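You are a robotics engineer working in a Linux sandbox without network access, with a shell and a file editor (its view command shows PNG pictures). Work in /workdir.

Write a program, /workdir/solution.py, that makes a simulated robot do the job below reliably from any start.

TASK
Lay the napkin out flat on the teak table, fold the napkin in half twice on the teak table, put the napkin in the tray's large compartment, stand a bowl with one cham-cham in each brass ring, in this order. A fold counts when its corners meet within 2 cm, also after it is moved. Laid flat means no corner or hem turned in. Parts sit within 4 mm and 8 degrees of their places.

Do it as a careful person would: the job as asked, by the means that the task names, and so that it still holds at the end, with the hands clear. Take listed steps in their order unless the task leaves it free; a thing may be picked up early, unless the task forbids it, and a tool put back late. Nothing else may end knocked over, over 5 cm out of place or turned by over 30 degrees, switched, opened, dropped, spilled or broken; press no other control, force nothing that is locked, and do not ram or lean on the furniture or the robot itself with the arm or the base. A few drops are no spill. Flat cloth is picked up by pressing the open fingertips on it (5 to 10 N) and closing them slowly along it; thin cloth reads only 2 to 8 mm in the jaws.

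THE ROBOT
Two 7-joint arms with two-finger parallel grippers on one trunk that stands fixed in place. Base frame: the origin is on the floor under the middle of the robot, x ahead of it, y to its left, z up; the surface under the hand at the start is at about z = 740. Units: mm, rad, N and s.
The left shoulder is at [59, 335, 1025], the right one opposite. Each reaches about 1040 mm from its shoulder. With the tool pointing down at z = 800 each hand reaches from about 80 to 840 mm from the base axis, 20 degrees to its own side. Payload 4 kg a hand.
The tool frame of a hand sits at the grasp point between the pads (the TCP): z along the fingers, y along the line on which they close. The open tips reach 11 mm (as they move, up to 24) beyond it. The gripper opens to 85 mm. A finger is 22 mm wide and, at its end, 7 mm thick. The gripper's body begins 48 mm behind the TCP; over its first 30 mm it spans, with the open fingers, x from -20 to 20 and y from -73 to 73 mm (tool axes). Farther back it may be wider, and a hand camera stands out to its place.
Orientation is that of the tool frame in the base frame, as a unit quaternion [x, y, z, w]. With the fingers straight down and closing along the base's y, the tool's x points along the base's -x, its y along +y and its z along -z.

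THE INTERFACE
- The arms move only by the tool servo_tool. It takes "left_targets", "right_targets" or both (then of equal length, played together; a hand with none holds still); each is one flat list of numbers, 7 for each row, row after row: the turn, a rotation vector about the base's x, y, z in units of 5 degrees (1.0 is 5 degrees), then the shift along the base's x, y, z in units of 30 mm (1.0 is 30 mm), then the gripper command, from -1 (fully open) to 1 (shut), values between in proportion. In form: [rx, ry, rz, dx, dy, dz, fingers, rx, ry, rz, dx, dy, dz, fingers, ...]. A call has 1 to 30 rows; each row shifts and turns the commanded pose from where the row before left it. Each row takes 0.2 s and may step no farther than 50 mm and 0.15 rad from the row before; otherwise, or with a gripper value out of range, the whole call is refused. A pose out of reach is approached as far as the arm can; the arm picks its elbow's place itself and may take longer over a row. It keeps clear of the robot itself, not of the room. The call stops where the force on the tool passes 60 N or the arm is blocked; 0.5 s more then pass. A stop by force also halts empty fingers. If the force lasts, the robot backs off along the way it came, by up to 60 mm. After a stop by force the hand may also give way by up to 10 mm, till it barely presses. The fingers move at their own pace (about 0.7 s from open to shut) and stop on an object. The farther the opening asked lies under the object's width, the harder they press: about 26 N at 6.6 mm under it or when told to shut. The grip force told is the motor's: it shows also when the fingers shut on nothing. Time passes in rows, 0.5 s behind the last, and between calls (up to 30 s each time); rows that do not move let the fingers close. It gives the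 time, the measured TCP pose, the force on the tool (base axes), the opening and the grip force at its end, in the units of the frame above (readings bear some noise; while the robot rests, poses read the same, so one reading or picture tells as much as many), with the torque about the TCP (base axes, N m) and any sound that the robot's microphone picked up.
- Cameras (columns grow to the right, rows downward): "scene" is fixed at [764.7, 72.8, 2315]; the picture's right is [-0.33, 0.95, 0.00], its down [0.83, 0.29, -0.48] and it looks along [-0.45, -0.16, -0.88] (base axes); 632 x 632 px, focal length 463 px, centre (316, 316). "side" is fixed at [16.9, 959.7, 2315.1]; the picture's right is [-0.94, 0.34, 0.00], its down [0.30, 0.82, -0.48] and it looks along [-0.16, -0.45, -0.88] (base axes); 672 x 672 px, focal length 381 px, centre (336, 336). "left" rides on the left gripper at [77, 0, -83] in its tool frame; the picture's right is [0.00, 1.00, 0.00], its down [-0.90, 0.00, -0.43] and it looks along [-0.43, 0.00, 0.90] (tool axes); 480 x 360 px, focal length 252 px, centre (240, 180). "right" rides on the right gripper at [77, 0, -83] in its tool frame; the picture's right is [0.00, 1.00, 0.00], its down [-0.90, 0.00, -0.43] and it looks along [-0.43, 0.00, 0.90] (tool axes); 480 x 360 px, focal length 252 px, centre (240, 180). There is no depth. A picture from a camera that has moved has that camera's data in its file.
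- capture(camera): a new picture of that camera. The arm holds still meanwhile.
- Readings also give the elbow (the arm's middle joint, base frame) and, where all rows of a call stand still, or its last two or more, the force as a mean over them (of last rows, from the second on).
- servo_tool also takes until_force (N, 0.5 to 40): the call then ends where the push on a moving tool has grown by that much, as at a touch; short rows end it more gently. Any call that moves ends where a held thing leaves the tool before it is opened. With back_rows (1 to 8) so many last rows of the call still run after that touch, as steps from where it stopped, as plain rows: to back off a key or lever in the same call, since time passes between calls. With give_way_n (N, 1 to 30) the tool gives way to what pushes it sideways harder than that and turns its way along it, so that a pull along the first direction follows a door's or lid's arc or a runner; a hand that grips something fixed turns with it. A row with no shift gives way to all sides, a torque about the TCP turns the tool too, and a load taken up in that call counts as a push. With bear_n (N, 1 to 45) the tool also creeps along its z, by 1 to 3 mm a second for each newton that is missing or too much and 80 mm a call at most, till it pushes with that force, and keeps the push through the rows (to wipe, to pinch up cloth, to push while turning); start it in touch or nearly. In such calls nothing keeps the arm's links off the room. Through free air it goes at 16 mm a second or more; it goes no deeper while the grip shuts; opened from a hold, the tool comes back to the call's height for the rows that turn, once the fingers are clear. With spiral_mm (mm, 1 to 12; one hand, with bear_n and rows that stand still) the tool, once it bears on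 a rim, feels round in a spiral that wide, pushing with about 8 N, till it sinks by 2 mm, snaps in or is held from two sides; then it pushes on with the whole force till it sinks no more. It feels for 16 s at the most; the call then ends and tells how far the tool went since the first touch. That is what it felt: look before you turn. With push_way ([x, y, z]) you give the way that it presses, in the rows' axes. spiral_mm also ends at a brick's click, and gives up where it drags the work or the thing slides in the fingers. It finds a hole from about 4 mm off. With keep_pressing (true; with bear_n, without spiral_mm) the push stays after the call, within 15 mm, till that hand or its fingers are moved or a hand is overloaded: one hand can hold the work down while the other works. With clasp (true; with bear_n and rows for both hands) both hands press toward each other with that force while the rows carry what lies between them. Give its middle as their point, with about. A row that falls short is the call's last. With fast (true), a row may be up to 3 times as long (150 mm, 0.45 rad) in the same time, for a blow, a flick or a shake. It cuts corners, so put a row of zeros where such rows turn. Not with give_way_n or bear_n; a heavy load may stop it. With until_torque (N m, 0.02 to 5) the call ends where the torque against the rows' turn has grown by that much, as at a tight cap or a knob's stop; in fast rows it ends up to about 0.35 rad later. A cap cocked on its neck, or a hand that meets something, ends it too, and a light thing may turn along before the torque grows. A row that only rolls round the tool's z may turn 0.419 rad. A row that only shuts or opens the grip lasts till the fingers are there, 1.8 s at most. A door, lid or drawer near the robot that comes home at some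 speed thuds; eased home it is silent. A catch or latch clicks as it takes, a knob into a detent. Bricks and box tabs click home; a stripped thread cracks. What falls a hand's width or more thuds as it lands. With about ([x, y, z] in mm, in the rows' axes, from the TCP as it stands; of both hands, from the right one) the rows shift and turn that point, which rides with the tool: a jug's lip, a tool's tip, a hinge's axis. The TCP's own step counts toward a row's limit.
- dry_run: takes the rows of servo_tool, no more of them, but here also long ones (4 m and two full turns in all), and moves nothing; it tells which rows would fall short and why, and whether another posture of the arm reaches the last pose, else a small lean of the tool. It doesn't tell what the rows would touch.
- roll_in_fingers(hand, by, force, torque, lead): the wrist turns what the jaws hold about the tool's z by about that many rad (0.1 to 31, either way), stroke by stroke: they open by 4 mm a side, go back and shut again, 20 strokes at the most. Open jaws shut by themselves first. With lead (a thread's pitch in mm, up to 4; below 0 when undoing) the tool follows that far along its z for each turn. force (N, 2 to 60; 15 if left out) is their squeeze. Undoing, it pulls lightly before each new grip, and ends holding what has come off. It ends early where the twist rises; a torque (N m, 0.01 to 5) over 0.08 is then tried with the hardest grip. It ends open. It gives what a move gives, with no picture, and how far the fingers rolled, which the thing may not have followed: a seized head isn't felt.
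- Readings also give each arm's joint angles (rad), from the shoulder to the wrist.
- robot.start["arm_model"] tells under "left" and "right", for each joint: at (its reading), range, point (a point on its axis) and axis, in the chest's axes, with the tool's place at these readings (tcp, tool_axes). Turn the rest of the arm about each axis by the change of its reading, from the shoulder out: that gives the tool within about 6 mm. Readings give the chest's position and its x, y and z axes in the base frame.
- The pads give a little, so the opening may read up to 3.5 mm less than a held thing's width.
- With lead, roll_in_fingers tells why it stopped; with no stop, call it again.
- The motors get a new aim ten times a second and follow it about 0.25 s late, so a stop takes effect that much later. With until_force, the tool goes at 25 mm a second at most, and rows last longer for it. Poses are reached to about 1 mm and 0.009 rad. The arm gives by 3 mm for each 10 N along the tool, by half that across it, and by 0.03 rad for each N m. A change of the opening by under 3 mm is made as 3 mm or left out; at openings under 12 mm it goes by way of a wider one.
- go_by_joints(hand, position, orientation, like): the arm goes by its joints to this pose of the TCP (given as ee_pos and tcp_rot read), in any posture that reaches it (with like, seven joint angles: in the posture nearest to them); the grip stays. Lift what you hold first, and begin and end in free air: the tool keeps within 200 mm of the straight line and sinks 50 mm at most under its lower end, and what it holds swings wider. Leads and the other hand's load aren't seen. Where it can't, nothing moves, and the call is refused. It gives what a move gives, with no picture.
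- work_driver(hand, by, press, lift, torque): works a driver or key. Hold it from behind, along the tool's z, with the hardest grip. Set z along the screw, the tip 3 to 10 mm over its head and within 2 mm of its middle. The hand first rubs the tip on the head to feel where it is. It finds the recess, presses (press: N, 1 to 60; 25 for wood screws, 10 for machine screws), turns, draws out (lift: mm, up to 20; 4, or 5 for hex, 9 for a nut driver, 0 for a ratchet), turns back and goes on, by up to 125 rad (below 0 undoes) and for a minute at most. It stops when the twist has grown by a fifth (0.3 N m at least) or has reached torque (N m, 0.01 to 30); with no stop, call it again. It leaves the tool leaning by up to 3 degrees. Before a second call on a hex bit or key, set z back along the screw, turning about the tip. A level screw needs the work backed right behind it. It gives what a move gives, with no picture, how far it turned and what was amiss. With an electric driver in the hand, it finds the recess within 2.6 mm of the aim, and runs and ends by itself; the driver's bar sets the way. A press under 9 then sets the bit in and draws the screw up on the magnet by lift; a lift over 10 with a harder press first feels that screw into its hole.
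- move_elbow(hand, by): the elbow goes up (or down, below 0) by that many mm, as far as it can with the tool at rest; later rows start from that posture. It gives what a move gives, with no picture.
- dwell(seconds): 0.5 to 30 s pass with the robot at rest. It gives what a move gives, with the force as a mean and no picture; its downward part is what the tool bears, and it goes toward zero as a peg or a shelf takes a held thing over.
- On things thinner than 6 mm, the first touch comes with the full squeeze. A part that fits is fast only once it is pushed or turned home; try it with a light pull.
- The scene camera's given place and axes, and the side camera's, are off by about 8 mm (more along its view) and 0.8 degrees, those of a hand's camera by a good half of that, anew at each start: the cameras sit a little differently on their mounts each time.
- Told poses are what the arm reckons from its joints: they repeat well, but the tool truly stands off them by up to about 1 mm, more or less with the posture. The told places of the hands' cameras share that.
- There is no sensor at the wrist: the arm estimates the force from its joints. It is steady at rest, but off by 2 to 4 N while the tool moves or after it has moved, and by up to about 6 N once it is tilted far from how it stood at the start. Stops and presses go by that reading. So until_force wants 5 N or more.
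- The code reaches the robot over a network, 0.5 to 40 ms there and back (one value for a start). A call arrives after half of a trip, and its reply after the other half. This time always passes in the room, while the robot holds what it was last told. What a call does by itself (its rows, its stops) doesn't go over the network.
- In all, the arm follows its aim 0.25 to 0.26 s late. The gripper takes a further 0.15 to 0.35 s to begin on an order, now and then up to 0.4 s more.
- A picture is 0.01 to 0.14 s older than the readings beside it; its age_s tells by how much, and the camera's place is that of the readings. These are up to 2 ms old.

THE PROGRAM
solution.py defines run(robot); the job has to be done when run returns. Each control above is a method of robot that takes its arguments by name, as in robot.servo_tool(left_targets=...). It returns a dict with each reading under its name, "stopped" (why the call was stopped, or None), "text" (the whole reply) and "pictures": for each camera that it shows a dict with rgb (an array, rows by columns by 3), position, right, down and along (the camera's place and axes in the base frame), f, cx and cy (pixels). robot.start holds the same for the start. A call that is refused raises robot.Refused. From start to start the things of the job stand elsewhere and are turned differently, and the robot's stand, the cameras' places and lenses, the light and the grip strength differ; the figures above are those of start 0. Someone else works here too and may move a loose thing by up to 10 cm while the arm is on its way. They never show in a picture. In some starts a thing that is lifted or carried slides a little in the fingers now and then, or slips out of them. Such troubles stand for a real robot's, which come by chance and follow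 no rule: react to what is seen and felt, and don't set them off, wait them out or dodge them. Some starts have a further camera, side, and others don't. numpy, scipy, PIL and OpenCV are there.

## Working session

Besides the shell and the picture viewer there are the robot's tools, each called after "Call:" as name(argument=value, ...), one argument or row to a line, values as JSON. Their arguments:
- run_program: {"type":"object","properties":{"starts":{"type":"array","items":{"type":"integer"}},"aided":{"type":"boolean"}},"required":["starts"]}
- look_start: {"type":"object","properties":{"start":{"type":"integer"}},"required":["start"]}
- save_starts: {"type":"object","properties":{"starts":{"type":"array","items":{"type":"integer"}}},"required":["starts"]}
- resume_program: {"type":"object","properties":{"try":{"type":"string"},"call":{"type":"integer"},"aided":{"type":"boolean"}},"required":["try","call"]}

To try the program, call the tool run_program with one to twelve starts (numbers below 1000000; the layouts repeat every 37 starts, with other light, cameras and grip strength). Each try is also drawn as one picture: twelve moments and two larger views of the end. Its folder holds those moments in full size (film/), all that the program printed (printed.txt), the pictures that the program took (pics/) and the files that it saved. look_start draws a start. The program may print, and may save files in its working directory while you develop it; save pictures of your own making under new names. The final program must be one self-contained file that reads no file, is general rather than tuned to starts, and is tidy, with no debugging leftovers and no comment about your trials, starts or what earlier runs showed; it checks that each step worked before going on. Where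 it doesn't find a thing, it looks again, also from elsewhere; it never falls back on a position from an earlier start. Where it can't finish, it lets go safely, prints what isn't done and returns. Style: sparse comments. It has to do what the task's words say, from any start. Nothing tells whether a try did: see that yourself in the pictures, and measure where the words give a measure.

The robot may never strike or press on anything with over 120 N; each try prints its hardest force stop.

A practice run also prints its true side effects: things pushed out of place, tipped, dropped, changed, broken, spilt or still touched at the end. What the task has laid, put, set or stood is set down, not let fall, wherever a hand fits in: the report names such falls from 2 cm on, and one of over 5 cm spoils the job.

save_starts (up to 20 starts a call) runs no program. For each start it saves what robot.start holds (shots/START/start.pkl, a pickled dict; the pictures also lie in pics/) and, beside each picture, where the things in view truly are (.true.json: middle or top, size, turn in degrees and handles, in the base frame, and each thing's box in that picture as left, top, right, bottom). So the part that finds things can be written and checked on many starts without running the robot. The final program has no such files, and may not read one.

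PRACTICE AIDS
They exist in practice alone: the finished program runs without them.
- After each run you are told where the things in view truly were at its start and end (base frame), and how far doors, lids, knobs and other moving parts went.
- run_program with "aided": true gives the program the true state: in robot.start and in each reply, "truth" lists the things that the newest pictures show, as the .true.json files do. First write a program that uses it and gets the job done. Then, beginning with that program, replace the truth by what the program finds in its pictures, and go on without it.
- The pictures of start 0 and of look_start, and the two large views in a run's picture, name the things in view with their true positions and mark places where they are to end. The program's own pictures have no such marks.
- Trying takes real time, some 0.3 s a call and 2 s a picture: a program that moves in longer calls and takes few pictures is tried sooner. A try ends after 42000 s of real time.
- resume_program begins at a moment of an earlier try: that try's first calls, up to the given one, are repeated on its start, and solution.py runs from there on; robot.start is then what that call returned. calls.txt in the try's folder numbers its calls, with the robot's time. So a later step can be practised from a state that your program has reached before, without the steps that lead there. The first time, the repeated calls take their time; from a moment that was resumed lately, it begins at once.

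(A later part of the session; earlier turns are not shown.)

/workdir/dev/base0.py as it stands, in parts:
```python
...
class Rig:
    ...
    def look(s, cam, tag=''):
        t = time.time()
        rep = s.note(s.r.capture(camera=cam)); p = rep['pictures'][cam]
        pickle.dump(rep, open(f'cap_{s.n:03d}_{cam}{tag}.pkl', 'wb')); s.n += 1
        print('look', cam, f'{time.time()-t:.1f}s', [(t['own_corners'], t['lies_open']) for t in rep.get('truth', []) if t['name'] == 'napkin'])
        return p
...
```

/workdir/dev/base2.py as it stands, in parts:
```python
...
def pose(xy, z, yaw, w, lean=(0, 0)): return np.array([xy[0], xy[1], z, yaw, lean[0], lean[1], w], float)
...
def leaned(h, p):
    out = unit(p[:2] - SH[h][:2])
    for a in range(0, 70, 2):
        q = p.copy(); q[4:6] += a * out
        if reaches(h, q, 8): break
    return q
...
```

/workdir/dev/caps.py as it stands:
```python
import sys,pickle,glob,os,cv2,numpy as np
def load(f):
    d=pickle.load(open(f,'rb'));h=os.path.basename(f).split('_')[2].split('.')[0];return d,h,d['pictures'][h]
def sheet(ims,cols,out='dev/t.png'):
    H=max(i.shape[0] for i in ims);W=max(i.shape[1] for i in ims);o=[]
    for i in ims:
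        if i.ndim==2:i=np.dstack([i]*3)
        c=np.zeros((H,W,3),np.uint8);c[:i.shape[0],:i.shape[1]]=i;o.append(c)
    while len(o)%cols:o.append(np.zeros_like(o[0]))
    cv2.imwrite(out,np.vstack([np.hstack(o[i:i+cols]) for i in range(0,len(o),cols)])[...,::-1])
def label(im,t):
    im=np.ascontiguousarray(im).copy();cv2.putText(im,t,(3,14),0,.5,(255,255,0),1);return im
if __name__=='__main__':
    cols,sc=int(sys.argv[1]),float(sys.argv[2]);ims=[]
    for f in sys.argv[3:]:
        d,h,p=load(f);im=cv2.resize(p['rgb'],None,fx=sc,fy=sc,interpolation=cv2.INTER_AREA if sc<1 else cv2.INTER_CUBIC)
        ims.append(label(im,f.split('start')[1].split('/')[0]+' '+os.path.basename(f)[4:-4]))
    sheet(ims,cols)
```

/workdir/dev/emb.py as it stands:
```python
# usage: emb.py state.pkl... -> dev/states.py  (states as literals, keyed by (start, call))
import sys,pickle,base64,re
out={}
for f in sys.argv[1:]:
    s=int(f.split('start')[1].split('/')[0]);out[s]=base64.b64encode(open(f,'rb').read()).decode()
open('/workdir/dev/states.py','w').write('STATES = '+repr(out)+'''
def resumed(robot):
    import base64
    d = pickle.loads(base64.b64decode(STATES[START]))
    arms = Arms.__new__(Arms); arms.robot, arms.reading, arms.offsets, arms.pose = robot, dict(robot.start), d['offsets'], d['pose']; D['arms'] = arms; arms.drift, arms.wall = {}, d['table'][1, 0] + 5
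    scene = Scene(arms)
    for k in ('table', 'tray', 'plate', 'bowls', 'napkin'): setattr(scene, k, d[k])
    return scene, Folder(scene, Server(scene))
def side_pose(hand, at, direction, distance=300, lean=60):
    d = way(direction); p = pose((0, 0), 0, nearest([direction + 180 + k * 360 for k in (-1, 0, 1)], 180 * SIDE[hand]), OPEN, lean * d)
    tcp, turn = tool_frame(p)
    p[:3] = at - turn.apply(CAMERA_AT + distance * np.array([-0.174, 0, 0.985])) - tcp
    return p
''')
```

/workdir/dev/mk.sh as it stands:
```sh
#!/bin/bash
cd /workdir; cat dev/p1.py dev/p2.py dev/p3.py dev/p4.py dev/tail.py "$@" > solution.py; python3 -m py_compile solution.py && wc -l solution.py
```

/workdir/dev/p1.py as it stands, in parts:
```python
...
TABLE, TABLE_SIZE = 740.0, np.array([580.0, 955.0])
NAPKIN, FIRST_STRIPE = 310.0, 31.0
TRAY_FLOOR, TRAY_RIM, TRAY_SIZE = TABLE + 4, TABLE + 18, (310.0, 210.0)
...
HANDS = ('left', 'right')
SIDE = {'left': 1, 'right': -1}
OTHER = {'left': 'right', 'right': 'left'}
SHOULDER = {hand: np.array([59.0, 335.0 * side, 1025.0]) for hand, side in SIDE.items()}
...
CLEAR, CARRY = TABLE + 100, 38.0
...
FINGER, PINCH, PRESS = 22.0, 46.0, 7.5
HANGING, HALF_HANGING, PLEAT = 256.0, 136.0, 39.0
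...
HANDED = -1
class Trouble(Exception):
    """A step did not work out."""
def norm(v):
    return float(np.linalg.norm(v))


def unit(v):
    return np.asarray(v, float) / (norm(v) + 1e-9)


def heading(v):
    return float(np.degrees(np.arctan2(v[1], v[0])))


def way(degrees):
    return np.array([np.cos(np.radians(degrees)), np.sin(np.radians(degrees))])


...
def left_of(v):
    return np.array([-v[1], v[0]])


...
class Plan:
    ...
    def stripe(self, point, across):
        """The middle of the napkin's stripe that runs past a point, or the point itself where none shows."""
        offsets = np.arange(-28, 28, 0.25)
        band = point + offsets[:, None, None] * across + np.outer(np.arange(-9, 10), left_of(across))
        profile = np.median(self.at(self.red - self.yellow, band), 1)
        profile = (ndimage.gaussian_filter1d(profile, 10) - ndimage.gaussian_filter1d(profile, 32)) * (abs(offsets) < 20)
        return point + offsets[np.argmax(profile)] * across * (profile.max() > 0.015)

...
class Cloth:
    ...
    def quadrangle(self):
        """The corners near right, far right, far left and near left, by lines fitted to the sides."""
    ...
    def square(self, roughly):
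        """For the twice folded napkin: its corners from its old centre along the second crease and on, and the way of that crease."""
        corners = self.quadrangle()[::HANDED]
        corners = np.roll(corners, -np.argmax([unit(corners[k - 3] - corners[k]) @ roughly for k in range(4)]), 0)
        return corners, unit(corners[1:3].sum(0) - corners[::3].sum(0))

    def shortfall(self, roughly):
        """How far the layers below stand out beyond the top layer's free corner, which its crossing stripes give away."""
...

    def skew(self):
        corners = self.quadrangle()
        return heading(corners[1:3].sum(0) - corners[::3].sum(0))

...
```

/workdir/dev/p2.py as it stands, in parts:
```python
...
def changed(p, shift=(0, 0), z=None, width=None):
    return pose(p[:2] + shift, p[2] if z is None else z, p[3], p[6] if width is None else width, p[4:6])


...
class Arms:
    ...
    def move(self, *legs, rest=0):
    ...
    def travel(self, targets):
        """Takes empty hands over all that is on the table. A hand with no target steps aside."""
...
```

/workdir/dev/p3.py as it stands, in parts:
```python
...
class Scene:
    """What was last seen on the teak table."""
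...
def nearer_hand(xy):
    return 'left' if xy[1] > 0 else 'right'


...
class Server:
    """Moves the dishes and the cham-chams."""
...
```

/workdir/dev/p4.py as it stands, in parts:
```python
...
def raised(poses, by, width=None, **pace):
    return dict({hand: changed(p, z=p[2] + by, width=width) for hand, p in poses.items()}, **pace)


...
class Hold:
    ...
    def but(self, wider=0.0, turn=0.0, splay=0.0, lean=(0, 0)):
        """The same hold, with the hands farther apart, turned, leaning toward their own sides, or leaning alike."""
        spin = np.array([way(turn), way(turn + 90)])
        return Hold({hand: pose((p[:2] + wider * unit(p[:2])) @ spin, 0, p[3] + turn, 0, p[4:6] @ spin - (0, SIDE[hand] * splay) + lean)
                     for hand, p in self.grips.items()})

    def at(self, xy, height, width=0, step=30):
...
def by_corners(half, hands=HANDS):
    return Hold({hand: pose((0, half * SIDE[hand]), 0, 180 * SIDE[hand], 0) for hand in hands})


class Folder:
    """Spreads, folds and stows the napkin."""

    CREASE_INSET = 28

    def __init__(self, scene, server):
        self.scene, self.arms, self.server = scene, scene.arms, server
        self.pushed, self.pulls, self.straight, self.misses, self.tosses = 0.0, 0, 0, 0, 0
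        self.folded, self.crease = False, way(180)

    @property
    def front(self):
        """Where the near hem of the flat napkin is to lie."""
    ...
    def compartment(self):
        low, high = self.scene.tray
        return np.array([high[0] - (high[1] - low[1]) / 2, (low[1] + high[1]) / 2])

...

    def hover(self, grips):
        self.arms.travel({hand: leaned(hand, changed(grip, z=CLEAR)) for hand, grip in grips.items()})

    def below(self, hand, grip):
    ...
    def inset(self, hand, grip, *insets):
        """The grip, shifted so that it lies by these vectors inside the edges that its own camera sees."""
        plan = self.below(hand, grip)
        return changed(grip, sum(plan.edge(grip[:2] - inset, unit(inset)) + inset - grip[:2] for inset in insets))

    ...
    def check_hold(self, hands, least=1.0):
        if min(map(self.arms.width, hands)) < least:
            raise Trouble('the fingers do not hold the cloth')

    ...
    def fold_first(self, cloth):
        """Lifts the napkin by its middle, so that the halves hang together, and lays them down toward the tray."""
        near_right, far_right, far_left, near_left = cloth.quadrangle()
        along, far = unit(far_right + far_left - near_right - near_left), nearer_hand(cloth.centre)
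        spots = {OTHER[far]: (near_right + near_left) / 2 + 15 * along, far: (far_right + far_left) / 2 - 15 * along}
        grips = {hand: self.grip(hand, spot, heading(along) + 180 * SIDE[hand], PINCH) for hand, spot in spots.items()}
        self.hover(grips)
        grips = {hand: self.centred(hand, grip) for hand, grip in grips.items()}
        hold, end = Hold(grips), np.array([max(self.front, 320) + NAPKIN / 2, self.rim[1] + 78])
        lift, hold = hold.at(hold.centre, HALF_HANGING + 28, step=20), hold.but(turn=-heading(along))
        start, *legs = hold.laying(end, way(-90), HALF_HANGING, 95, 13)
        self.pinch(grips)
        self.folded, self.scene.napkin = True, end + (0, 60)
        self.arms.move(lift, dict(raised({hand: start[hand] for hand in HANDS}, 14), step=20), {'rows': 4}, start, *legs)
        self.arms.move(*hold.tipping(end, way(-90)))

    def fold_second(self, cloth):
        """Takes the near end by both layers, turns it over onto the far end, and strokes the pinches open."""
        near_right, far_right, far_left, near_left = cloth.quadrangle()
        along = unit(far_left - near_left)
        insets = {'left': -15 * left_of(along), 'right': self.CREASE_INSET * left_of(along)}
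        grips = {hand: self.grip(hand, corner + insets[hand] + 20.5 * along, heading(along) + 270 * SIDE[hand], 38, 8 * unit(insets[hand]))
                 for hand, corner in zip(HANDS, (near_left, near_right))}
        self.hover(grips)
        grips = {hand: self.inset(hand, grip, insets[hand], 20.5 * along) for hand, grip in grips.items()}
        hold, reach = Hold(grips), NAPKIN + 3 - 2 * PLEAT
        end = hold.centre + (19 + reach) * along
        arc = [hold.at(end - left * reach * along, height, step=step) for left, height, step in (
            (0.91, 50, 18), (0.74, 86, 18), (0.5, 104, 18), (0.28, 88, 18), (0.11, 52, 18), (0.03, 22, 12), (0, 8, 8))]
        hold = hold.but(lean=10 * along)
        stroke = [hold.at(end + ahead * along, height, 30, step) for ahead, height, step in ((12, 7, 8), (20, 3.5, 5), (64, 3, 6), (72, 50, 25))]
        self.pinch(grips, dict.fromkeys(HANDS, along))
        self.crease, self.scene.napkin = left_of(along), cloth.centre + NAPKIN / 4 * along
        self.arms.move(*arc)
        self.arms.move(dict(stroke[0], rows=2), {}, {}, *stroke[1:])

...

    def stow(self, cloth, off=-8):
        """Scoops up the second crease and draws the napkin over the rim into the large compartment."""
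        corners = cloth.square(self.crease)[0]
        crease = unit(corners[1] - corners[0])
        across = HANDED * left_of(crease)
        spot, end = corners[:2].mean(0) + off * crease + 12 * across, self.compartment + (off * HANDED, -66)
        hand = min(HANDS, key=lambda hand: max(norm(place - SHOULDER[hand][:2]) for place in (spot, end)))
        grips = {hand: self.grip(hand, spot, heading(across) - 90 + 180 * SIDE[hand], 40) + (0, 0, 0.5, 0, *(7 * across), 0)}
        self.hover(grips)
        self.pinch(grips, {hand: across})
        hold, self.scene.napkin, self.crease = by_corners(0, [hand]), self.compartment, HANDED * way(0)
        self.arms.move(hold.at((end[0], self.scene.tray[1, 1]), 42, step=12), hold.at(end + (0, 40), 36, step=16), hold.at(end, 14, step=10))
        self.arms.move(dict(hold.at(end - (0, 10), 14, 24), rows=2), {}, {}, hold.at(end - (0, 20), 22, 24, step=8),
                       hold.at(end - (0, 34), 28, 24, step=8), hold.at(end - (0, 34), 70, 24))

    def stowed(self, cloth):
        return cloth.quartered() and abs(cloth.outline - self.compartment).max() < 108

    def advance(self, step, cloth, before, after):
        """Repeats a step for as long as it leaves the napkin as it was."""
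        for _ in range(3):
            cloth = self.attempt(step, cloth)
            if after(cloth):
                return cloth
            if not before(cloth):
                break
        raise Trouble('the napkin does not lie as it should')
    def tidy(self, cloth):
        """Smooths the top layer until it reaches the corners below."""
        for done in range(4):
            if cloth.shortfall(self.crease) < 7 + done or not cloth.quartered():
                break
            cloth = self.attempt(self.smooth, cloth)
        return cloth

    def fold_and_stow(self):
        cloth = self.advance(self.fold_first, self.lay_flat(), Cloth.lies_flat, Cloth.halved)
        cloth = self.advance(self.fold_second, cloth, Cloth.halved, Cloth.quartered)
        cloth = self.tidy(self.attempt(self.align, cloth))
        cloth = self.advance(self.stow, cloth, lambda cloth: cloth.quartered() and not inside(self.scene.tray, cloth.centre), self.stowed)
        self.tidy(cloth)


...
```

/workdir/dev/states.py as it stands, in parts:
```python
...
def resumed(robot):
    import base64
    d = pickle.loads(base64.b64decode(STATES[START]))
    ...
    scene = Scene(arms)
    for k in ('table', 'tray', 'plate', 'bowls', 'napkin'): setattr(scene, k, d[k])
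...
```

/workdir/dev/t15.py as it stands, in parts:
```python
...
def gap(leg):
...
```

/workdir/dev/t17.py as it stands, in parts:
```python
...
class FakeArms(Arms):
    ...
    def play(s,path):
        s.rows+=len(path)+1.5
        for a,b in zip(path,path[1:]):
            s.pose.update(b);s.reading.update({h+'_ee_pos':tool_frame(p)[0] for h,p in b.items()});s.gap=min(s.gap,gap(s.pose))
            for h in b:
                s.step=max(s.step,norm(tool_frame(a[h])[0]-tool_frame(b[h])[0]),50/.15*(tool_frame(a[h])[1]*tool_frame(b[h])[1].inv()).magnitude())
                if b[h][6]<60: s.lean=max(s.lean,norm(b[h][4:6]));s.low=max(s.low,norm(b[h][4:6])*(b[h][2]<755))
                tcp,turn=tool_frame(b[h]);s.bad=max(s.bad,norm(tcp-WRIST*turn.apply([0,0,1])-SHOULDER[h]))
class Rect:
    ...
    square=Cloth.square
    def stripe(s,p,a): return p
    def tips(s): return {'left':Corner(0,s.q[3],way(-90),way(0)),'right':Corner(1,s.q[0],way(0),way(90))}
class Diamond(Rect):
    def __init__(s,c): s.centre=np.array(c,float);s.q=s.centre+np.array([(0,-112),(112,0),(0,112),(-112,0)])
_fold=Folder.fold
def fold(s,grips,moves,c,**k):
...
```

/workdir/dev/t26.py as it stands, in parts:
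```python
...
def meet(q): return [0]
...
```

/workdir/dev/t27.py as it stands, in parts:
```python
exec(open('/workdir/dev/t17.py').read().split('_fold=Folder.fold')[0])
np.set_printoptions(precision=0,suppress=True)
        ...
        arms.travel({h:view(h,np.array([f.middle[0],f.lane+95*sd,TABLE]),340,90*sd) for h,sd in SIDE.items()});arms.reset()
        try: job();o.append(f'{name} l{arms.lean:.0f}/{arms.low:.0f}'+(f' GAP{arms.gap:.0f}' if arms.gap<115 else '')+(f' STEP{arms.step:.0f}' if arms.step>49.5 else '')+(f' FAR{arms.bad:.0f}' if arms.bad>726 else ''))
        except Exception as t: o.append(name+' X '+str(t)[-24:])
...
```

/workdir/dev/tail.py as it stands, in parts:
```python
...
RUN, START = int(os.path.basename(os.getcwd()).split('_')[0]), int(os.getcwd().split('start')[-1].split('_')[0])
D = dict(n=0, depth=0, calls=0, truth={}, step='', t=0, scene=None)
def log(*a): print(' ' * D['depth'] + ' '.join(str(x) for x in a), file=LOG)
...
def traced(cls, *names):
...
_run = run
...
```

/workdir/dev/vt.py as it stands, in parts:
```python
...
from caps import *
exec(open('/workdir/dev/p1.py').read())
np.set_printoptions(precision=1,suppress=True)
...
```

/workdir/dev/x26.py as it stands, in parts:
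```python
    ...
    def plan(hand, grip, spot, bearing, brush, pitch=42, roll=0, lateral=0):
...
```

```bash
cd /workdir; python3 - <<'E'
s=open('dev/p4.py').read()
s=s.replace('''        grips = {hand: self.grip(hand, spot, heading(along) + 180 * SIDE[hand], PINCH) for hand, spot in spots.items()}
''','''        leans = {OTHER[far]: 0, far: np.clip((norm(spots[far] - SHOULDER[far][:2]) - 620) / 5, 0, 18)}
        grips = {hand: self.grip(hand, spots[hand], heading(along) + 180 * SIDE[hand], PINCH, leans[hand] * along) for hand in HANDS}
''')
s=s.replace('''        lift, hold = hold.at(hold.centre, HALF_HANGING + 28, step=20), hold.but(turn=-heading(along))
''','''        lift, hold = hold.but(splay=12).at(hold.centre, HALF_HANGING + 28, step=20), hold.but(turn=-heading(along), splay=12)
''')
a=s.index("    def stow(");b=s.index("    def stowed(")
s=s[:a]+'''    def stow(self, cloth, off=-8):
        """Takes hold of the second crease and draws the napkin over the rim into the large compartment."""
        corners = cloth.square(self.crease)[0]
        crease = unit(corners[1] - corners[0])
        across = HANDED * left_of(crease)
        inner, width, lean, pressing = self.SCOOP
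        spot, end = corners[:2].mean(0) + off * crease + (inner - width / 2) * across, self.compartment + (off * HANDED, -66)
        hand = min(HANDS, key=lambda hand: max(norm(place - SHOULDER[hand][:2]) for place in (spot, end)))
        grip = self.grip(hand, spot, heading(across) - 90 + 180 * SIDE[hand], width) + (0, 0, 0.5, 0, *(lean * across), 0)
        self.hover({hand: grip})
        grip = self.inset(hand, grip, (inner - width / 2) * across)
        if pressing:
            self.pinch({hand: grip}, {hand: across})
        else:
            grip = changed(grip, z=TABLE + 5.5)
            shut = changed(grip, width / 2 * across, width=0)
            self.arms.move(raised({hand: grip}, 28), rest=2)
            self.arms.move({hand: grip, 'step': 10}, {}, {hand: shut, 'rows': 5}, rest=3)
            self.check_hold([hand])
            self.arms.move(raised({hand: shut}, 22, step=9))
        hold, self.scene.napkin, self.crease = by_corners(0, [hand]), self.compartment, HANDED * way(0)
        self.arms.move(hold.at((end[0], self.scene.tray[1, 1]), 42, step=12), hold.at(end + (0, 40), 36, step=16), hold.at(end, 14, step=10))
        self.arms.move(dict(hold.at(end - (0, 10), 14, 24), rows=2), {}, {}, hold.at(end - (0, 20), 22, 24, step=8),
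                       hold.at(end - (0, 34), 28, 24, step=8), hold.at(end - (0, 34), 70, 24))

'''+s[b:]
s=s.replace("    CREASE_INSET = 28\n","    CREASE_INSET, SCOOP = 28, (20, 32, 7, True)\n")
s=s.replace('''        cloth = self.tidy(self.attempt(self.align, cloth))
''','''        cloth = self.tidy(self.attempt(self.align, cloth))
''')
open('dev/p4.py','w').write(s)
E
python3 dev/t27.py 2>/dev/null | cut -c1-70
cat > dev/x32.py <<'E'
def true_corners(robot):
    rep = robot.r.capture(camera='scene'); D['calls'] += 1
    t = [t for t in rep.get('truth', []) if t['name'] == 'napkin']
    return np.array(t[0]['own_corners'], float) if t else np.full((4, 3), 0.0)
def told(K, what, u):
    K = K[D['order']]; m = K[1:3, :2].mean(0)
    log('RESULT', what, 'max', max(meet(K)), 'u', ((K[:, :2] - m) @ u).round(), 'v', ((K[:, :2] - m) @ left_of(u) * HANDED).round(), 'z', (K[:, 2] - 740).round(), 'head', round(heading(u)))
traced(Folder, 'align', 'inset')
LIMIT, SERVE = 500, False
def wrap(robot):
    last = lambda: np.array(D['truth']['napkin'][0]['own_corners'], float)
    _p = Folder.pinch
    def pinch(s, grips, *a, **k):
        _p(s, grips, *a, **k)
        if D['step'] == 'fold_second':
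            K = true_corners(robot)[D['order']]; log('RESULT held', [s.arms.width(h) for h in HANDS], 'z', (K[:2, 2] - s.arms.pose['left'][2]).round(), 'x', (K[:2, 0] - s.arms.pose['left'][0]).round())
            for h in HANDS: s.arms.look(h)
        if D['step'] == 'stow': log('RESULT held', [s.arms.width(h) for h in grips]); s.arms.look(*grips)
    Folder.pinch = pinch
    _a = Folder.attempt
    def attempt(s, step, cloth):
        name = step.__name__
        if D['t'] > LIMIT and name == 'open_up': raise Trouble('enough')
        if name == 'fold_first': D['order'] = [int(np.argmin(np.linalg.norm(last()[:, :2] - cloth.quadrangle()[i], axis=1))) for i in (0, 3, 2, 1)]; log('ORDER', D['order'])
        cloth = _a(s, step, cloth)
        if name == 'fold_first':
            K = last()[D['order']]; log('RESULT strip near top-bottom', K[1] - K[0], 'far', K[2] - K[3], 'len', round(norm(K[1] - K[2])), round(norm(K[0] - K[3])), 'rect', np.sort(cv2.minAreaRect(cloth.outline.astype('f'))[1]).round(), 'skew', round(cloth.skew()))
        if name in ('fold_second', 'align', 'smooth', 'stow'):
            told(last(), '%s short %.0f rect %s' % (name[-6:], cloth.shortfall(s.crease), np.sort(cv2.minAreaRect(cloth.outline.astype('f'))[1]).round()), cloth.square(s.crease)[1])
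        return cloth
    Folder.attempt = attempt
    _fs = Folder.fold_and_stow
    def fs(s):
        if D['t'] > LIMIT or D.get('once'): raise Trouble('enough')
        D['once'] = ONCE
        _fs(s)
    Folder.fold_and_stow = fs
    if not SERVE: Server.serve = lambda s: None
ONCE = True
def trial(robot):
    wrap(robot); _run(robot)
E
cat > dev/x33.py <<'E'
def trial(robot):
    wrap(robot); scene, f = resumed(robot); f.lay_flat = scene.look_at_napkin; f.fold_and_stow()
E
ls runs/076_start697/state*; python3 dev/emb.py runs/076_start697/state_34_fold_first.pkl; dev/mk.sh dev/states.py dev/x32.py dev/x33.py
```

```text
[483. -92.] f1 l12/0|f2 l13/13|sm0 l12/12|al l0/0|sm l12/12|st l8/7|sm
[483. -42.] f1 l12/0|f2 l13/13|sm0 l12/12|al l0/0|sm l12/12|st l8/7|sm
[483.   8.] f1 l12/0|f2 l13/13|sm0 l12/12|al l0/0|sm l12/12|st l8/7|sm
[483.  58.] f1 l12/0|f2 l13/13|sm0 l12/12|al l0/0|sm l12/12|st l8/7|sm
[ 533. -242.] f1 l16/0 GAP107|f2 l23/22|sm0 l12/12|al l0/0|sm l12/12|s
[533. -42.] f1 l12/0|f2 l13/13|sm0 l12/12|al l0/0|sm l12/12|st l8/7|sm
[533.   8.] f1 l12/0|f2 l13/13|sm0 l12/12|al l0/0|sm l12/12|st l8/7|sm
[533.  58.] f1 l12/0|f2 l13/13|sm0 l12/12|al l0/0|sm l12/12|st l8/7|sm
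[ 583. -142.] f1 l12/0|f2 l13/13|sm0 l12/12|al l0/0|sm l12/12|st l8/7|
[583. -92.] f1 l12/0|f2 l13/13|sm0 l12/12|al l0/0|sm l12/12|st l8/7|sm
[583. -42.] f1 l12/0|f2 l13/13|sm0 l12/12|al l0/0|sm l12/12|st l8/7|sm
[ 633. -142.] f1 l12/3|f2 l19/19|sm0 l12/12|al l0/0|sm l12/12|st l8/7|
[633. -92.] f1 l13/6|f2 l15/13|sm0 l12/12|al l0/0|sm l12/12|st l8/7|sm
[633. -42.] f1 l15/9|f2 l13/13|sm0 l12/12|al l0/0|sm l12/12|st l8/7|sm
[683. -92.] f1 l20/15 GAP92|f2 l24/24|sm0 l12/12 FAR750|al l0/0|sm l12
[683.   8.] f1 l22/18 GAP95|f2 l15/13|sm0 l8/7 FAR751|al l0/0|sm l12/1
[683. 208.] f1 l17/13 GAP93|f2 l24/24|sm0 l12/12 FAR732|al l0/0|sm l12
[683. 308.] f1 l27/9 GAP105|f2 l40/28|sm0 l12/12|al l0/0|sm l12/12|st 
[ 733. -142.] f1 l22/18 GAP67|f2 l35/23|sm0 l7/6 FAR751|al l0/0|sm l12
runs/076_start697/state_105_stow.pkl
runs/076_start697/state_120_smooth.pkl
runs/076_start697/state_127_smooth.pkl
runs/076_start697/state_134_smooth.pkl
runs/076_start697/state_141_smooth.pkl
runs/076_start697/state_14_spread.pkl
runs/076_start697/state_34_fold_first.pkl
runs/076_start697/state_51_fold_second.pkl
runs/076_start697/state_77_smooth.pkl
runs/076_start697/state_84_smooth.pkl
runs/076_start697/state_91_smooth.pkl
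runs/076_start697/state_98_smooth.pkl
1615 solution.py
```

Call:
resume_program(
  try="076_start697",
  call=34,
  aided=true,
)

```text
start 697: the program ran to its end; ended at 276 s after 110 calls; force stops 0; side effects: none; picture: runs/084_start697/film.png
truly, at the start (base frame, mm): napkin middle [498.0, -52.0, 763.0], its own corners [[601.0, -88.0, 741.0], [538.0, -1.0, 741.0], [491.0, 64.0, 752.0], [403.0, -151.0, 741.0]], 30% lying open; teak table top [633.0, -42.0, 740.0], turned 90.0 degrees; tray's large compartment top [584.0, -350.0, 744.0], turned 90.0 degrees; steel katori bowl middle [430.0, 264.0, 754.0], turned 78.0 degrees; coconut cham-cham middle [623.0, 295.0, 755.0], turned 173.0 degrees; steel katori bowl middle [445.0, 149.0, 754.0], turned 6.0 degrees; coconut cham-cham middle [615.0, 241.0, 755.0], turned 173.0 degrees; sweets plate middle [619.0, 268.0, 748.0], turned 83.0 degrees; teal tray middle [533.0, -350.0, 749.0], turned -90.0 degrees; large brass crown middle [555.0, 555.0, 747.0], turned -90.0 degrees; chrome bezel middle [665.0, 522.0, 743.0], turned -90.0 degrees
truly, at the end (base frame, mm): napkin middle [590.0, -335.0, 748.0], its own corners [[537.0, -248.0, 745.0], [534.0, -248.0, 745.0], [536.0, -248.0, 759.0], [548.0, -250.0, 756.0]], 26% lying open; teak table top [633.0, -42.0, 740.0], turned 90.0 degrees; tray's large compartment top [584.0, -350.0, 744.0], turned 90.0 degrees; steel katori bowl middle [430.0, 264.0, 754.0], turned 78.0 degrees; coconut cham-cham middle [623.0, 295.0, 755.0], turned 173.0 degrees; steel katori bowl middle [445.0, 149.0, 754.0], turned 6.0 degrees; coconut cham-cham middle [615.0, 241.0, 755.0], turned 173.0 degrees; teal tray middle [533.0, -350.0, 749.0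], turned -90.0 degrees
```

```bash
cd /workdir; grep -h "RESULT\|EXC\|TROUBLE\|ORDER\|> inset\|^ = \[" runs/084_*/log.txt | cut -c1-200; ls runs/084_*/ | grep cap_ | tr '\n' ' '
```

```text
ORDER [3, 2, 1, 0]
 = [390.5 -67.7 741.4 176.4   0.    0.   46. ]
 = [ 674.9  -84.   743.1 -183.6    8.7   -0.6   46. ]
RESULT strip near top-bottom [-6. 15.  0.] far [-7.  6.  1.] len 314 315 rect [154. 331.] skew 1
 > inset left [379.  -56.6 742.9 271.5   0.2  -8.   38. ] [  0.4 -15. ] [20.5  0.5]
 = [384.1 -53.  742.9 271.5   0.2  -8.   38. ]
 > inset right [ 393.2 -164.1  742.9 -268.5   -0.2    8.    38. ] [-0.7 28. ] [20.5  0.5]
 = [ 389.8 -167.7  742.9 -268.5   -0.2    8.    38. ]
 RESULT held [2.1, 3.1] z [-24.  -3.] x [-30.  -0.]
RESULT second short 35 rect [163. 167.] max 37 u [-19.   1.  -1.  -8.] v [-28.   2.  -2.   4.] z [3. 9. 1. 1.] head 104
RESULT align short 33 rect [157. 164.] max 34 u [-11.   2.  -2.  -8.] v [-28.   2.  -2.   5.] z [ 7. 10.  1.  1.] head 175
RESULT smooth short 12 rect [158. 165.] max 14 u [-11.   1.  -1.  -8.] v [-3.  2. -2.  5.] z [7. 8. 1. 1.] head 173
RESULT smooth short 13 rect [157. 166.] max 12 u [-10.   1.  -1.  -7.] v [ 2.  2. -2.  5.] z [6. 7. 1. 1.] head 162
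RESULT smooth short 9 rect [156. 166.] max 10 u [-7.  1. -1. -8.] v [ 2.  3. -3.  5.] z [5. 6. 1. 1.] head 159
 > inset right [ 564.5 -163.4  741.9 -203.     2.7    6.4   32. ] [1.6 3.7]
 = [ 563.6 -165.5  741.9 -203.     2.7    6.4   32. ]
 RESULT held [2.1]
RESULT stow short 28 rect [155. 170.] max 28 u [-9. -1.  1. -3.] v [-23.   3.  -3.   3.] z [ 8. 15.  5.  5.] head 177
RESULT smooth short 18 rect [158. 170.] max 15 u [-11.  -1.   1.  -3.] v [-8.  3. -3.  1.] z [11. 14.  5.  5.] head 177
RESULT smooth short 16 rect [157. 171.] max 16 u [-13.  -1.   1.  -3.] v [-1.  3. -3.  1.] z [12. 13.  5.  5.] head 173
RESULT smooth short 18 rect [160. 173.] max 16 u [-13.  -1.   1.  -3.] v [-2.  3. -3.  1.] z [12. 13.  5.  5.] head 170
RESULT smooth short 19 rect [160. 171.] max 18 u [-13.  -1.   1.  -2.] v [ 1.  0. -0.  0.] z [16. 19.  5.  5.] head 168
cap_000_left_look_at_napkin.pkl cap_001_right_look_at_napkin.pkl cap_002_left_centred.pkl cap_003_right_centred.pkl cap_004_left_look_at_napkin.pkl cap_005_right_look_at_napkin.pkl cap_006_left_inset.pkl cap_007_right_inset.pkl cap_008_left_fold_second.pkl cap_009_right_fold_second.pkl cap_010_left_look_at_napkin.pkl cap_011_right_look_at_napkin.pkl cap_012_left_look_at_napkin.pkl cap_013_right_look_at_napkin.pkl cap_014_left_look_at_napkin.pkl cap_015_right_look_at_napkin.pkl cap_016_left_look_at_napkin.pkl cap_017_right_look_at_napkin.pkl cap_018_left_look_at_napkin.pkl cap_019_right_look_at_napkin.pkl cap_020_right_inset.pkl cap_021_right_stow.pkl cap_022_left_look_at_napkin.pkl cap_023_right_look_at_napkin.pkl cap_024_left_look_at_napkin.pkl cap_025_right_look_at_napkin.pkl cap_026_left_look_at_napkin.pkl cap_027_right_look_at_napkin.pkl cap_028_left_look_at_napkin.pkl cap_029_right_look_at_napkin.pkl cap_030_left_look_at_napkin.pkl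 cap_031_right_look_at_napkin.pkl 
```

```bash
cd /workdir; python3 dev/caps.py 4 0.95 runs/084_*/cap_00[4-9]* runs/084_*/cap_01[01]* runs/084_*/cap_02[0-3]*; grep -A16 "^> fold_second" runs/084_*/log.txt | cut -c1-170 | tail -9
```

```text
 > pinch {'left': array([384.1, -53. , 742.9, 271.5,   0.2,  -8. ,  38. ]), 'right': array([ 389.8, -167.7,  742.9, -268.5,   -0.2,    8. ,   38. ])} {'left': array([1., 
  #22 servo 98.5 l [383.6 -49.5 791.1] F[-1.8  1.4 -1.4] w38.0/0.0 r [ 390.2 -171.4  791.3] F[-2.   1.5  0.2] w37.2/0.1  
  #23 servo 100.0 l [385.  -50.3 765. ] F[-1.6  0.6  3.7] w38.5/0.0 r [ 390.2 -170.2  764.8] F[-2.3  1.1  7.1] w37.2/0.0  
  #24 servo 102.1 l [403.3 -51.1 766.6] F[-1.8 -0.9  5.3] w2.1/9.2 r [ 408.7 -168.9  765.9] F[-3.7  3.3  5.5] w3.1/25.4  
  #25 servo 103.0 l [403.3 -50.2 771. ] F[-1.  -0.3  0. ] w2.1/8.8 r [ 409.1 -170.1  772.1] F[-3.9  5.6 -1.5] w3.1/25.5  
  #26 servo 104.0 l [403.3 -50.  788.6] F[-1.1 -0.3  0.1] w2.1/8.4 r [ 409.2 -170.1  789.3] F[ 0.9  2.6 -2.1] w3.1/26.3  
 RESULT held [2.1, 3.1] z [-24.  -3.] x [-30.  -0.]
 #28 cap_008_left_fold_second.pkl
 #29 cap_009_right_fold_second.pkl
```

View /workdir/dev/t.png

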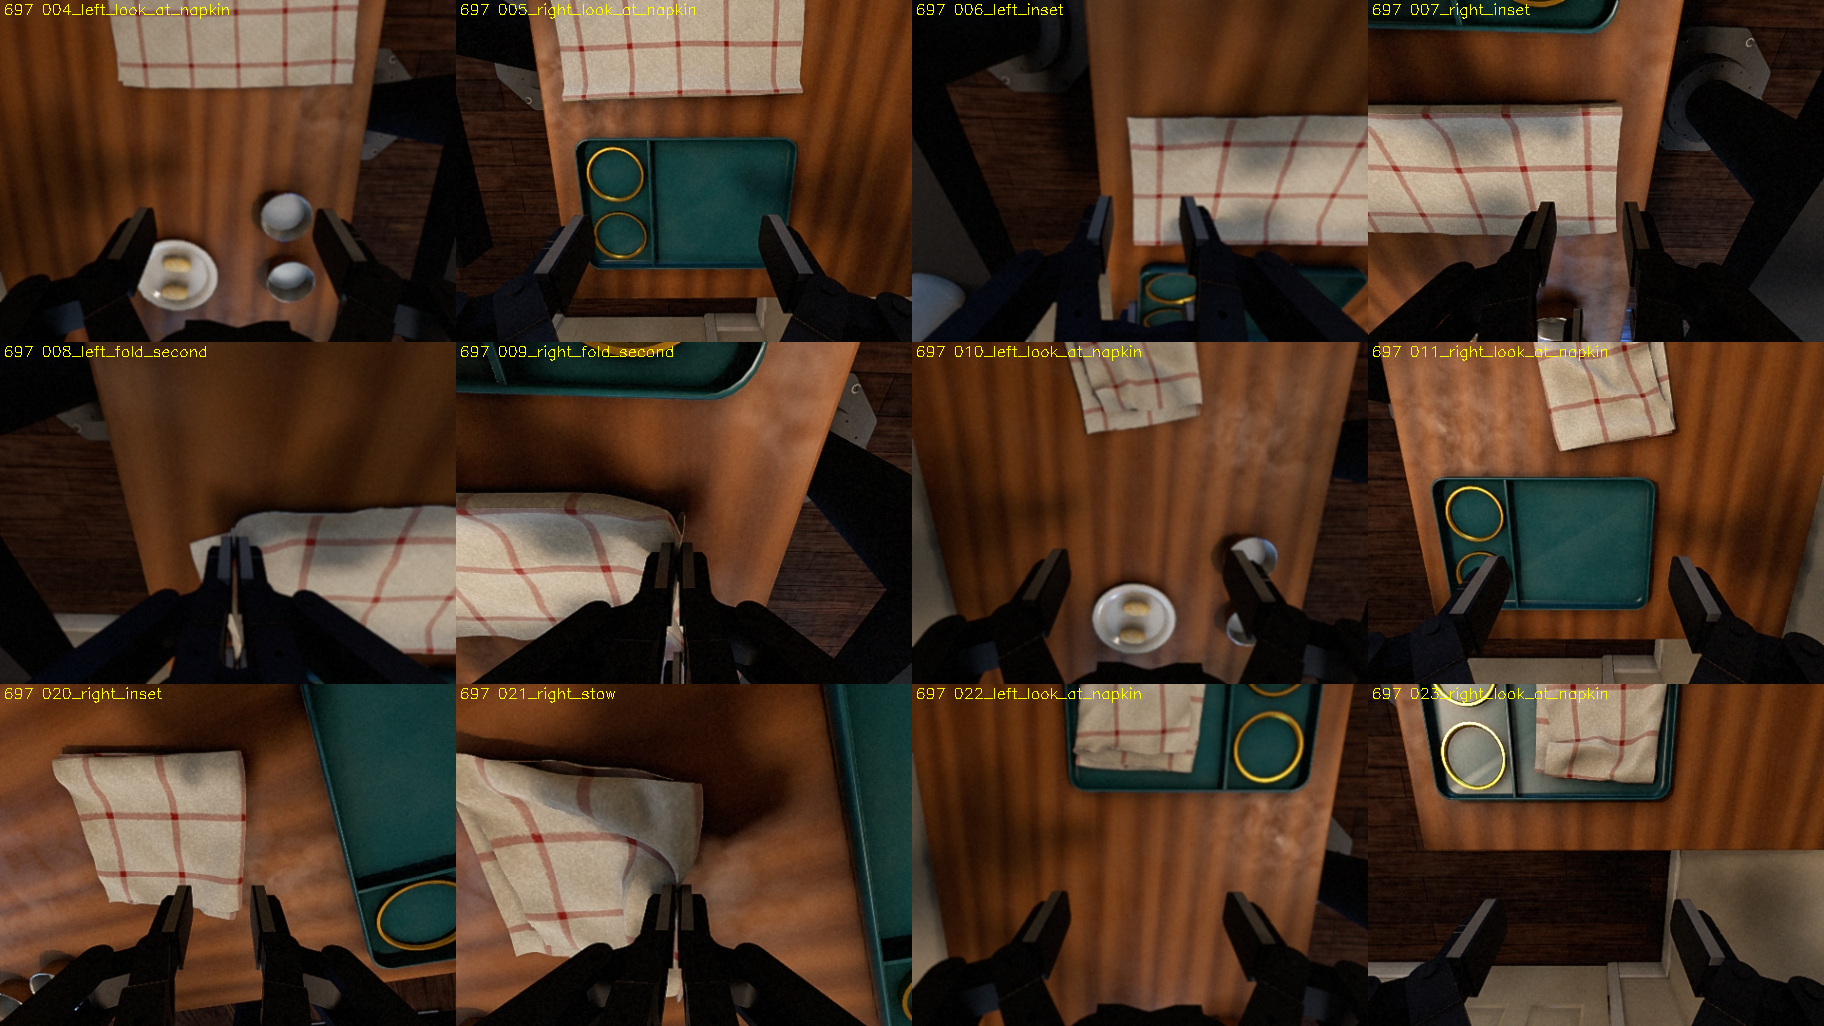

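```bash
cd /workdir; python3 - <<'E'
s=open('dev/p4.py').read()
s=s.replace('''    def hover(self, grips):
        self.arms.travel({hand: leaned(hand, changed(grip, z=CLEAR)) for hand, grip in grips.items()})
''','''    def hover(self, grips, splay=0):
        self.arms.travel({hand: leaned(hand, changed(grip, z=CLEAR) - (0, 0, 0, 0, 0, SIDE[hand] * splay, 0)) for hand, grip in grips.items()})
''')
s=s.replace('''leans[hand] * along) for hand in HANDS}
        self.hover(grips)''','''leans[hand] * along) for hand in HANDS}
        self.hover(grips, splay=10)''')
s=s.replace("np.clip((norm(spots[far] - SHOULDER[far][:2]) - 620) / 5, 0, 18)","np.clip((norm(spots[far] - SHOULDER[far][:2]) - 610) / 4, 0, 28)")
s=s.replace('''        insets = {'left': -15 * left_of(along), 'right': self.CREASE_INSET * left_of(along)}
        grips = {hand: self.grip(hand, corner + insets[hand] + 20.5 * along, heading(along) + 270 * SIDE[hand], 38, 8 * unit(insets[hand]))
                 for hand, corner in zip(HANDS, (near_left, near_right))}
        self.hover(grips)
        grips = {hand: self.inset(hand, grip, insets[hand], 20.5 * along) for hand, grip in grips.items()}
''','''        overhang = np.clip(cloth.margin(far_left - 30 * left_of(along), -along) - cloth.margin(near_left - 30 * left_of(along), along), 0, 12)
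        insets = {'left': (-24 * left_of(along), (20.5 + overhang) * along), 'right': (26 * left_of(along), 20.5 * along)}
        grips = {hand: self.grip(hand, corner + sum(insets[hand]), heading(along) + 270 * SIDE[hand], 38, 9 * unit(insets[hand][0]))
                 for hand, corner in zip(HANDS, (near_left, near_right))}
        self.hover(grips)
        grips = {hand: self.inset(hand, grip, *insets[hand]) for hand, grip in grips.items()}
''')
s=s.replace("((12, 7, 8), (20, 3.5, 5), (64, 3, 6), (72, 50, 25))","((12, 7, 8), (20, 4.5, 5), (64, 4.5, 6), (72, 50, 25))")
s=s.replace("    CREASE_INSET, SCOOP = 28, (20, 32, 7, True)\n","    SCOOP = (20, 32, 7, True)\n")
s=s.replace("self.compartment + (off * HANDED, -66)","self.compartment + (off * HANDED, -76)")
s=s.replace('''        self.arms.move(dict(hold.at(end - (0, 10), 14, 24), rows=2), {}, {}, hold.at(end - (0, 20), 22, 24, step=8),
                       hold.at(end - (0, 34), 28, 24, step=8), hold.at(end - (0, 34), 70, 24))
''','''        self.arms.move(dict(hold.at(end, 14, 24), rows=2), {}, {}, hold.at(end - (0, 8), 22, 24, step=8),
                       hold.at(end - (0, 22), 28, 24, step=8), hold.at(end - (0, 22), 70, 24))
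''')
open('dev/p4.py','w').write(s)
s=open('dev/p1.py').read()
s=s.replace('''    def skew(self):''','''    def margin(self, point, inward):
        """How far the top layer's first stripe lies inside the outline."""
        edge = self.plan.edge(point, inward)
        return norm(self.plan.stripe(edge + (FIRST_STRIPE + 6) * inward, inward) - edge)

    def skew(self):''')
open('dev/p1.py','w').write(s)
s=open('dev/t17.py').read()
s=s.replace("    def stripe(s,p,a): return p\n","    def stripe(s,p,a): return p\n    def margin(s,p,a): return 31\n")
s=s.replace("s.gap=min(s.gap,gap(s.pose))","s.at=dict(s.pose) if gap(s.pose)<s.gap else getattr(s,'at',0);s.gap=min(s.gap,gap(s.pose))")
open('dev/t17.py','w').write(s)
s=open('dev/t27.py').read()
s=s.replace("f' GAP{arms.gap:.0f}'","f' GAP{arms.gap:.0f} {arms.at[\"left\"][:6]} {arms.at[\"right\"][:6]}'")
open('dev/t27.py','w').write(s)
E
python3 dev/t27.py 2>/dev/null | grep "GAP\|X \|STEP" | cut -c1-200
```

```text
[683. -92.] f1 l25/22 GAP97 [ 443. -124.  764.  180.    0.    0.] [ 723. -124.  768. -180.   22.    0.]|f2 l27/27|sm0 l12/12 FAR750|al l0/0|sm l12/12|st l8/7|sm2 l12/12
[683.   8.] f1 l30/28 GAP75 [443. -24. 764. 180.   0.   0.] [ 723.  -24.  769. -180.   28.    0.]|f2 l15/13|sm0 l8/7 FAR751|al l0/0|sm l12/12|st l8/7|sm2 l12/12
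[683. 208.] f1 l22/18 GAP106 [723. 176. 767. 180.  18.   0.] [ 443.  176.  764. -180.    0.    0.]|f2 l25/25|sm0 l12/12 FAR732|al l0/0|sm l12/12|st l8/7|sm2 l12/12
[ 733. -142.] f1 l30/28 GAP63 [ 493. -174.  764.  180.    0.    0.] [ 773. -174.  769. -180.   28.    0.]|f2 l36/24|sm0 l7/6 FAR751|al l0/0|sm l12/12|st l8/7|sm2 l12/12
```

```bash
cd /workdir; cat > dev/t28.py <<'E'
exec(open('/workdir/dev/t17.py').read().split('_fold=Folder.fold')[0])
import warnings;warnings.simplefilter('ignore')
for c in ((533,-242),(633,-142),(633,-42),(683,-92),(683,8),(683,208),(683,308),(733,-142)):
    c=np.array(c);arms=FakeArms();sc=Scene(arms);sc.table=c+np.outer((-.5,.5),TABLE_SIZE);sc.tray=c+(-100,-308)+np.outer((-.5,.5),TRAY_SIZE);sc.plate=c+(60,-203+343+70);sc.bowls=[c+(-200,-203+370+38)]
    f=Folder(sc,None);m=f.middle;far=nearer_hand(m);near=OTHER[far];print(c)
    for nl in (0,12,24):
      o=[]
      for ins in (15,35):
        for fl in (0,6,12,18):
            try:
                g={near:f.grip(near,m+(-140,0),180*SIDE[near],46,(nl,0)),far:f.grip(far,m+(155-ins,0),180*SIDE[far],46,(fl,0))}
                o.append(f"{gap(g):.0f}/{gap({h:changed(p,z=p[2]+25) for h,p in g.items()}):.0f}({g[far][4]:.0f})")
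            except Trouble: o.append('X')
      print('  near',nl,*o)
E
python3 dev/t28.py
```

```text
[ 533 -242]
  near 0 131/126(0) 142/137(6) 150/145(12) 150/143(18) 138/132(0) 148/143(6) 154/151(12) 136/131(18)
  near 12 102/91(0) 110/100(6) 115/108(12) 119/113(18) 107/96(0) 114/105(6) 119/113(12) 121/116(18)
  near 24 80/71(0) 85/75(6) 88/79(12) 91/81(18) 83/73(0) 88/78(6) 91/81(12) 93/84(18)
[ 633 -142]
  near 0 153/147(0) 156/147(6) 146/139(12) 129/123(18) 157/148(0) 151/144(6) 138/131(12) 118/113(18)
  near 12 142/134(0) 155/148(6) 164/159(12) 170/166(18) 151/142(0) 161/156(6) 170/165(12) 160/160(18)
  near 24 143/134(0) 152/143(6) 159/150(12) 163/156(18) 149/139(0) 157/148(6) 163/155(12) 167/160(18)
[633 -42]
  near 0 153/146(0) 153/146(6) 144/138(12) 127/122(18) 154/147(0) 149/142(6) 135/130(12) 116/112(18)
  near 12 175/167(0) 186/180(6) 192/186(12) 179/174(18) 182/175(0) 192/187(6) 177/177(12) 160/160(18)
  near 24 191/184(0) 199/191(6) 203/198(12) 201/201(18) 195/188(0) 202/196(6) 200/200(12) 182/182(18)
[683 -92]
  near 0 116/109(0) 126/119(6) 124/117(12) 112/106(18) 124/116(0) 127/121(6) 120/114(12) 105/101(18)
  near 12 134/127(0) 156/148(6) 169/160(12) 162/155(18) 147/139(0) 165/159(6) 167/159(12) 157/150(18)
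  near 24 149/141(0) 164/155(6) 175/168(12) 181/176(18) 158/149(0) 172/164(6) 180/174(12) 182/182(18)
[683   8]
  near 0 123/119(4) 124/119(6) 121/117(12) 110/106(18) 124/120(2) 125/121(6) 118/114(12) 104/100(18)
  near 12 157/152(4) 161/155(6) 165/159(12) 159/154(18) 160/154(2) 165/159(6) 163/157(12) 153/148(18)
  near 24 187/182(4) 192/186(6) 202/197(12) 201/201(18) 191/185(2) 199/193(6) 200/200(12) 182/182(18)
[683 208]
  near 0 118/108(0) 127/119(6) 125/117(12) 113/107(18) 126/116(0) 128/121(6) 121/115(12) 106/101(18)
  near 12 122/113(0) 145/136(6) 159/153(12) 164/156(18) 137/126(0) 154/148(6) 167/160(12) 158/150(18)
  near 24 128/119(0) 144/134(6) 155/147(12) 163/156(18) 138/128(0) 152/142(6) 161/155(12) 168/162(18)
[683 308]
  near 0 114/105(0) 140/131(6) 141/132(12) 131/123(18) 130/121(0) 143/133(6) 138/129(12) 123/116(18)
  near 12 101/90(0) 123/114(6) 140/132(12) 151/146(18) 114/105(0) 134/125(6) 149/142(12) 158/152(18)
  near 24 94/82(0) 109/101(6) 121/113(12) 131/122(18) 103/93(0) 117/108(6) 129/120(12) 137/129(18)
[ 733 -142]
  near 0 82/74(4) 90/82(6) 99/92(12) 94/89(18) 79/72(0) 98/90(6) 99/93(12) 90/84(18)
  near 12 102/94(4) 115/105(6) 135/126(12) 137/129(18) 99/91(0) 132/121(6) 140/132(12) 136/129(18)
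  near 24 115/106(4) 123/114(6) 144/135(12) 157/151(18) 112/104(0) 137/128(6) 154/147(12) 165/159(18)
```

```bash
cd /workdir; python3 - <<'E'
s=open('dev/p4.py').read()
a=s.index("        leans = {OTHER[far]");b=s.index("        self.hover(grips, splay=10)")
s=s[:a]+'''        lean = np.clip((spots[far][0] - 630) / 7, 0, 14) * along
        grips = {hand: self.grip(hand, spot, heading(along) + 180 * SIDE[hand], PINCH, lean) for hand, spot in spots.items()}
'''+s[b:]
open('dev/p4.py','w').write(s)
s=open('dev/x32.py').read()
s=s.replace("def trial(robot):\n    wrap(robot); _run(robot)","def trial(robot):\n    if START % 2: Folder.SCOOP = (22, 34, 0, False)\n    wrap(robot); _run(robot)")
s=s.replace("LIMIT, SERVE = 500, False","LIMIT, SERVE = 420, False")
open('dev/x32.py','w').write(s)
E
python3 dev/t27.py 2>/dev/null | grep "GAP\|X \|STEP" | cut -c1-200; dev/mk.sh dev/x32.py
```

```text
1607 solution.py
```

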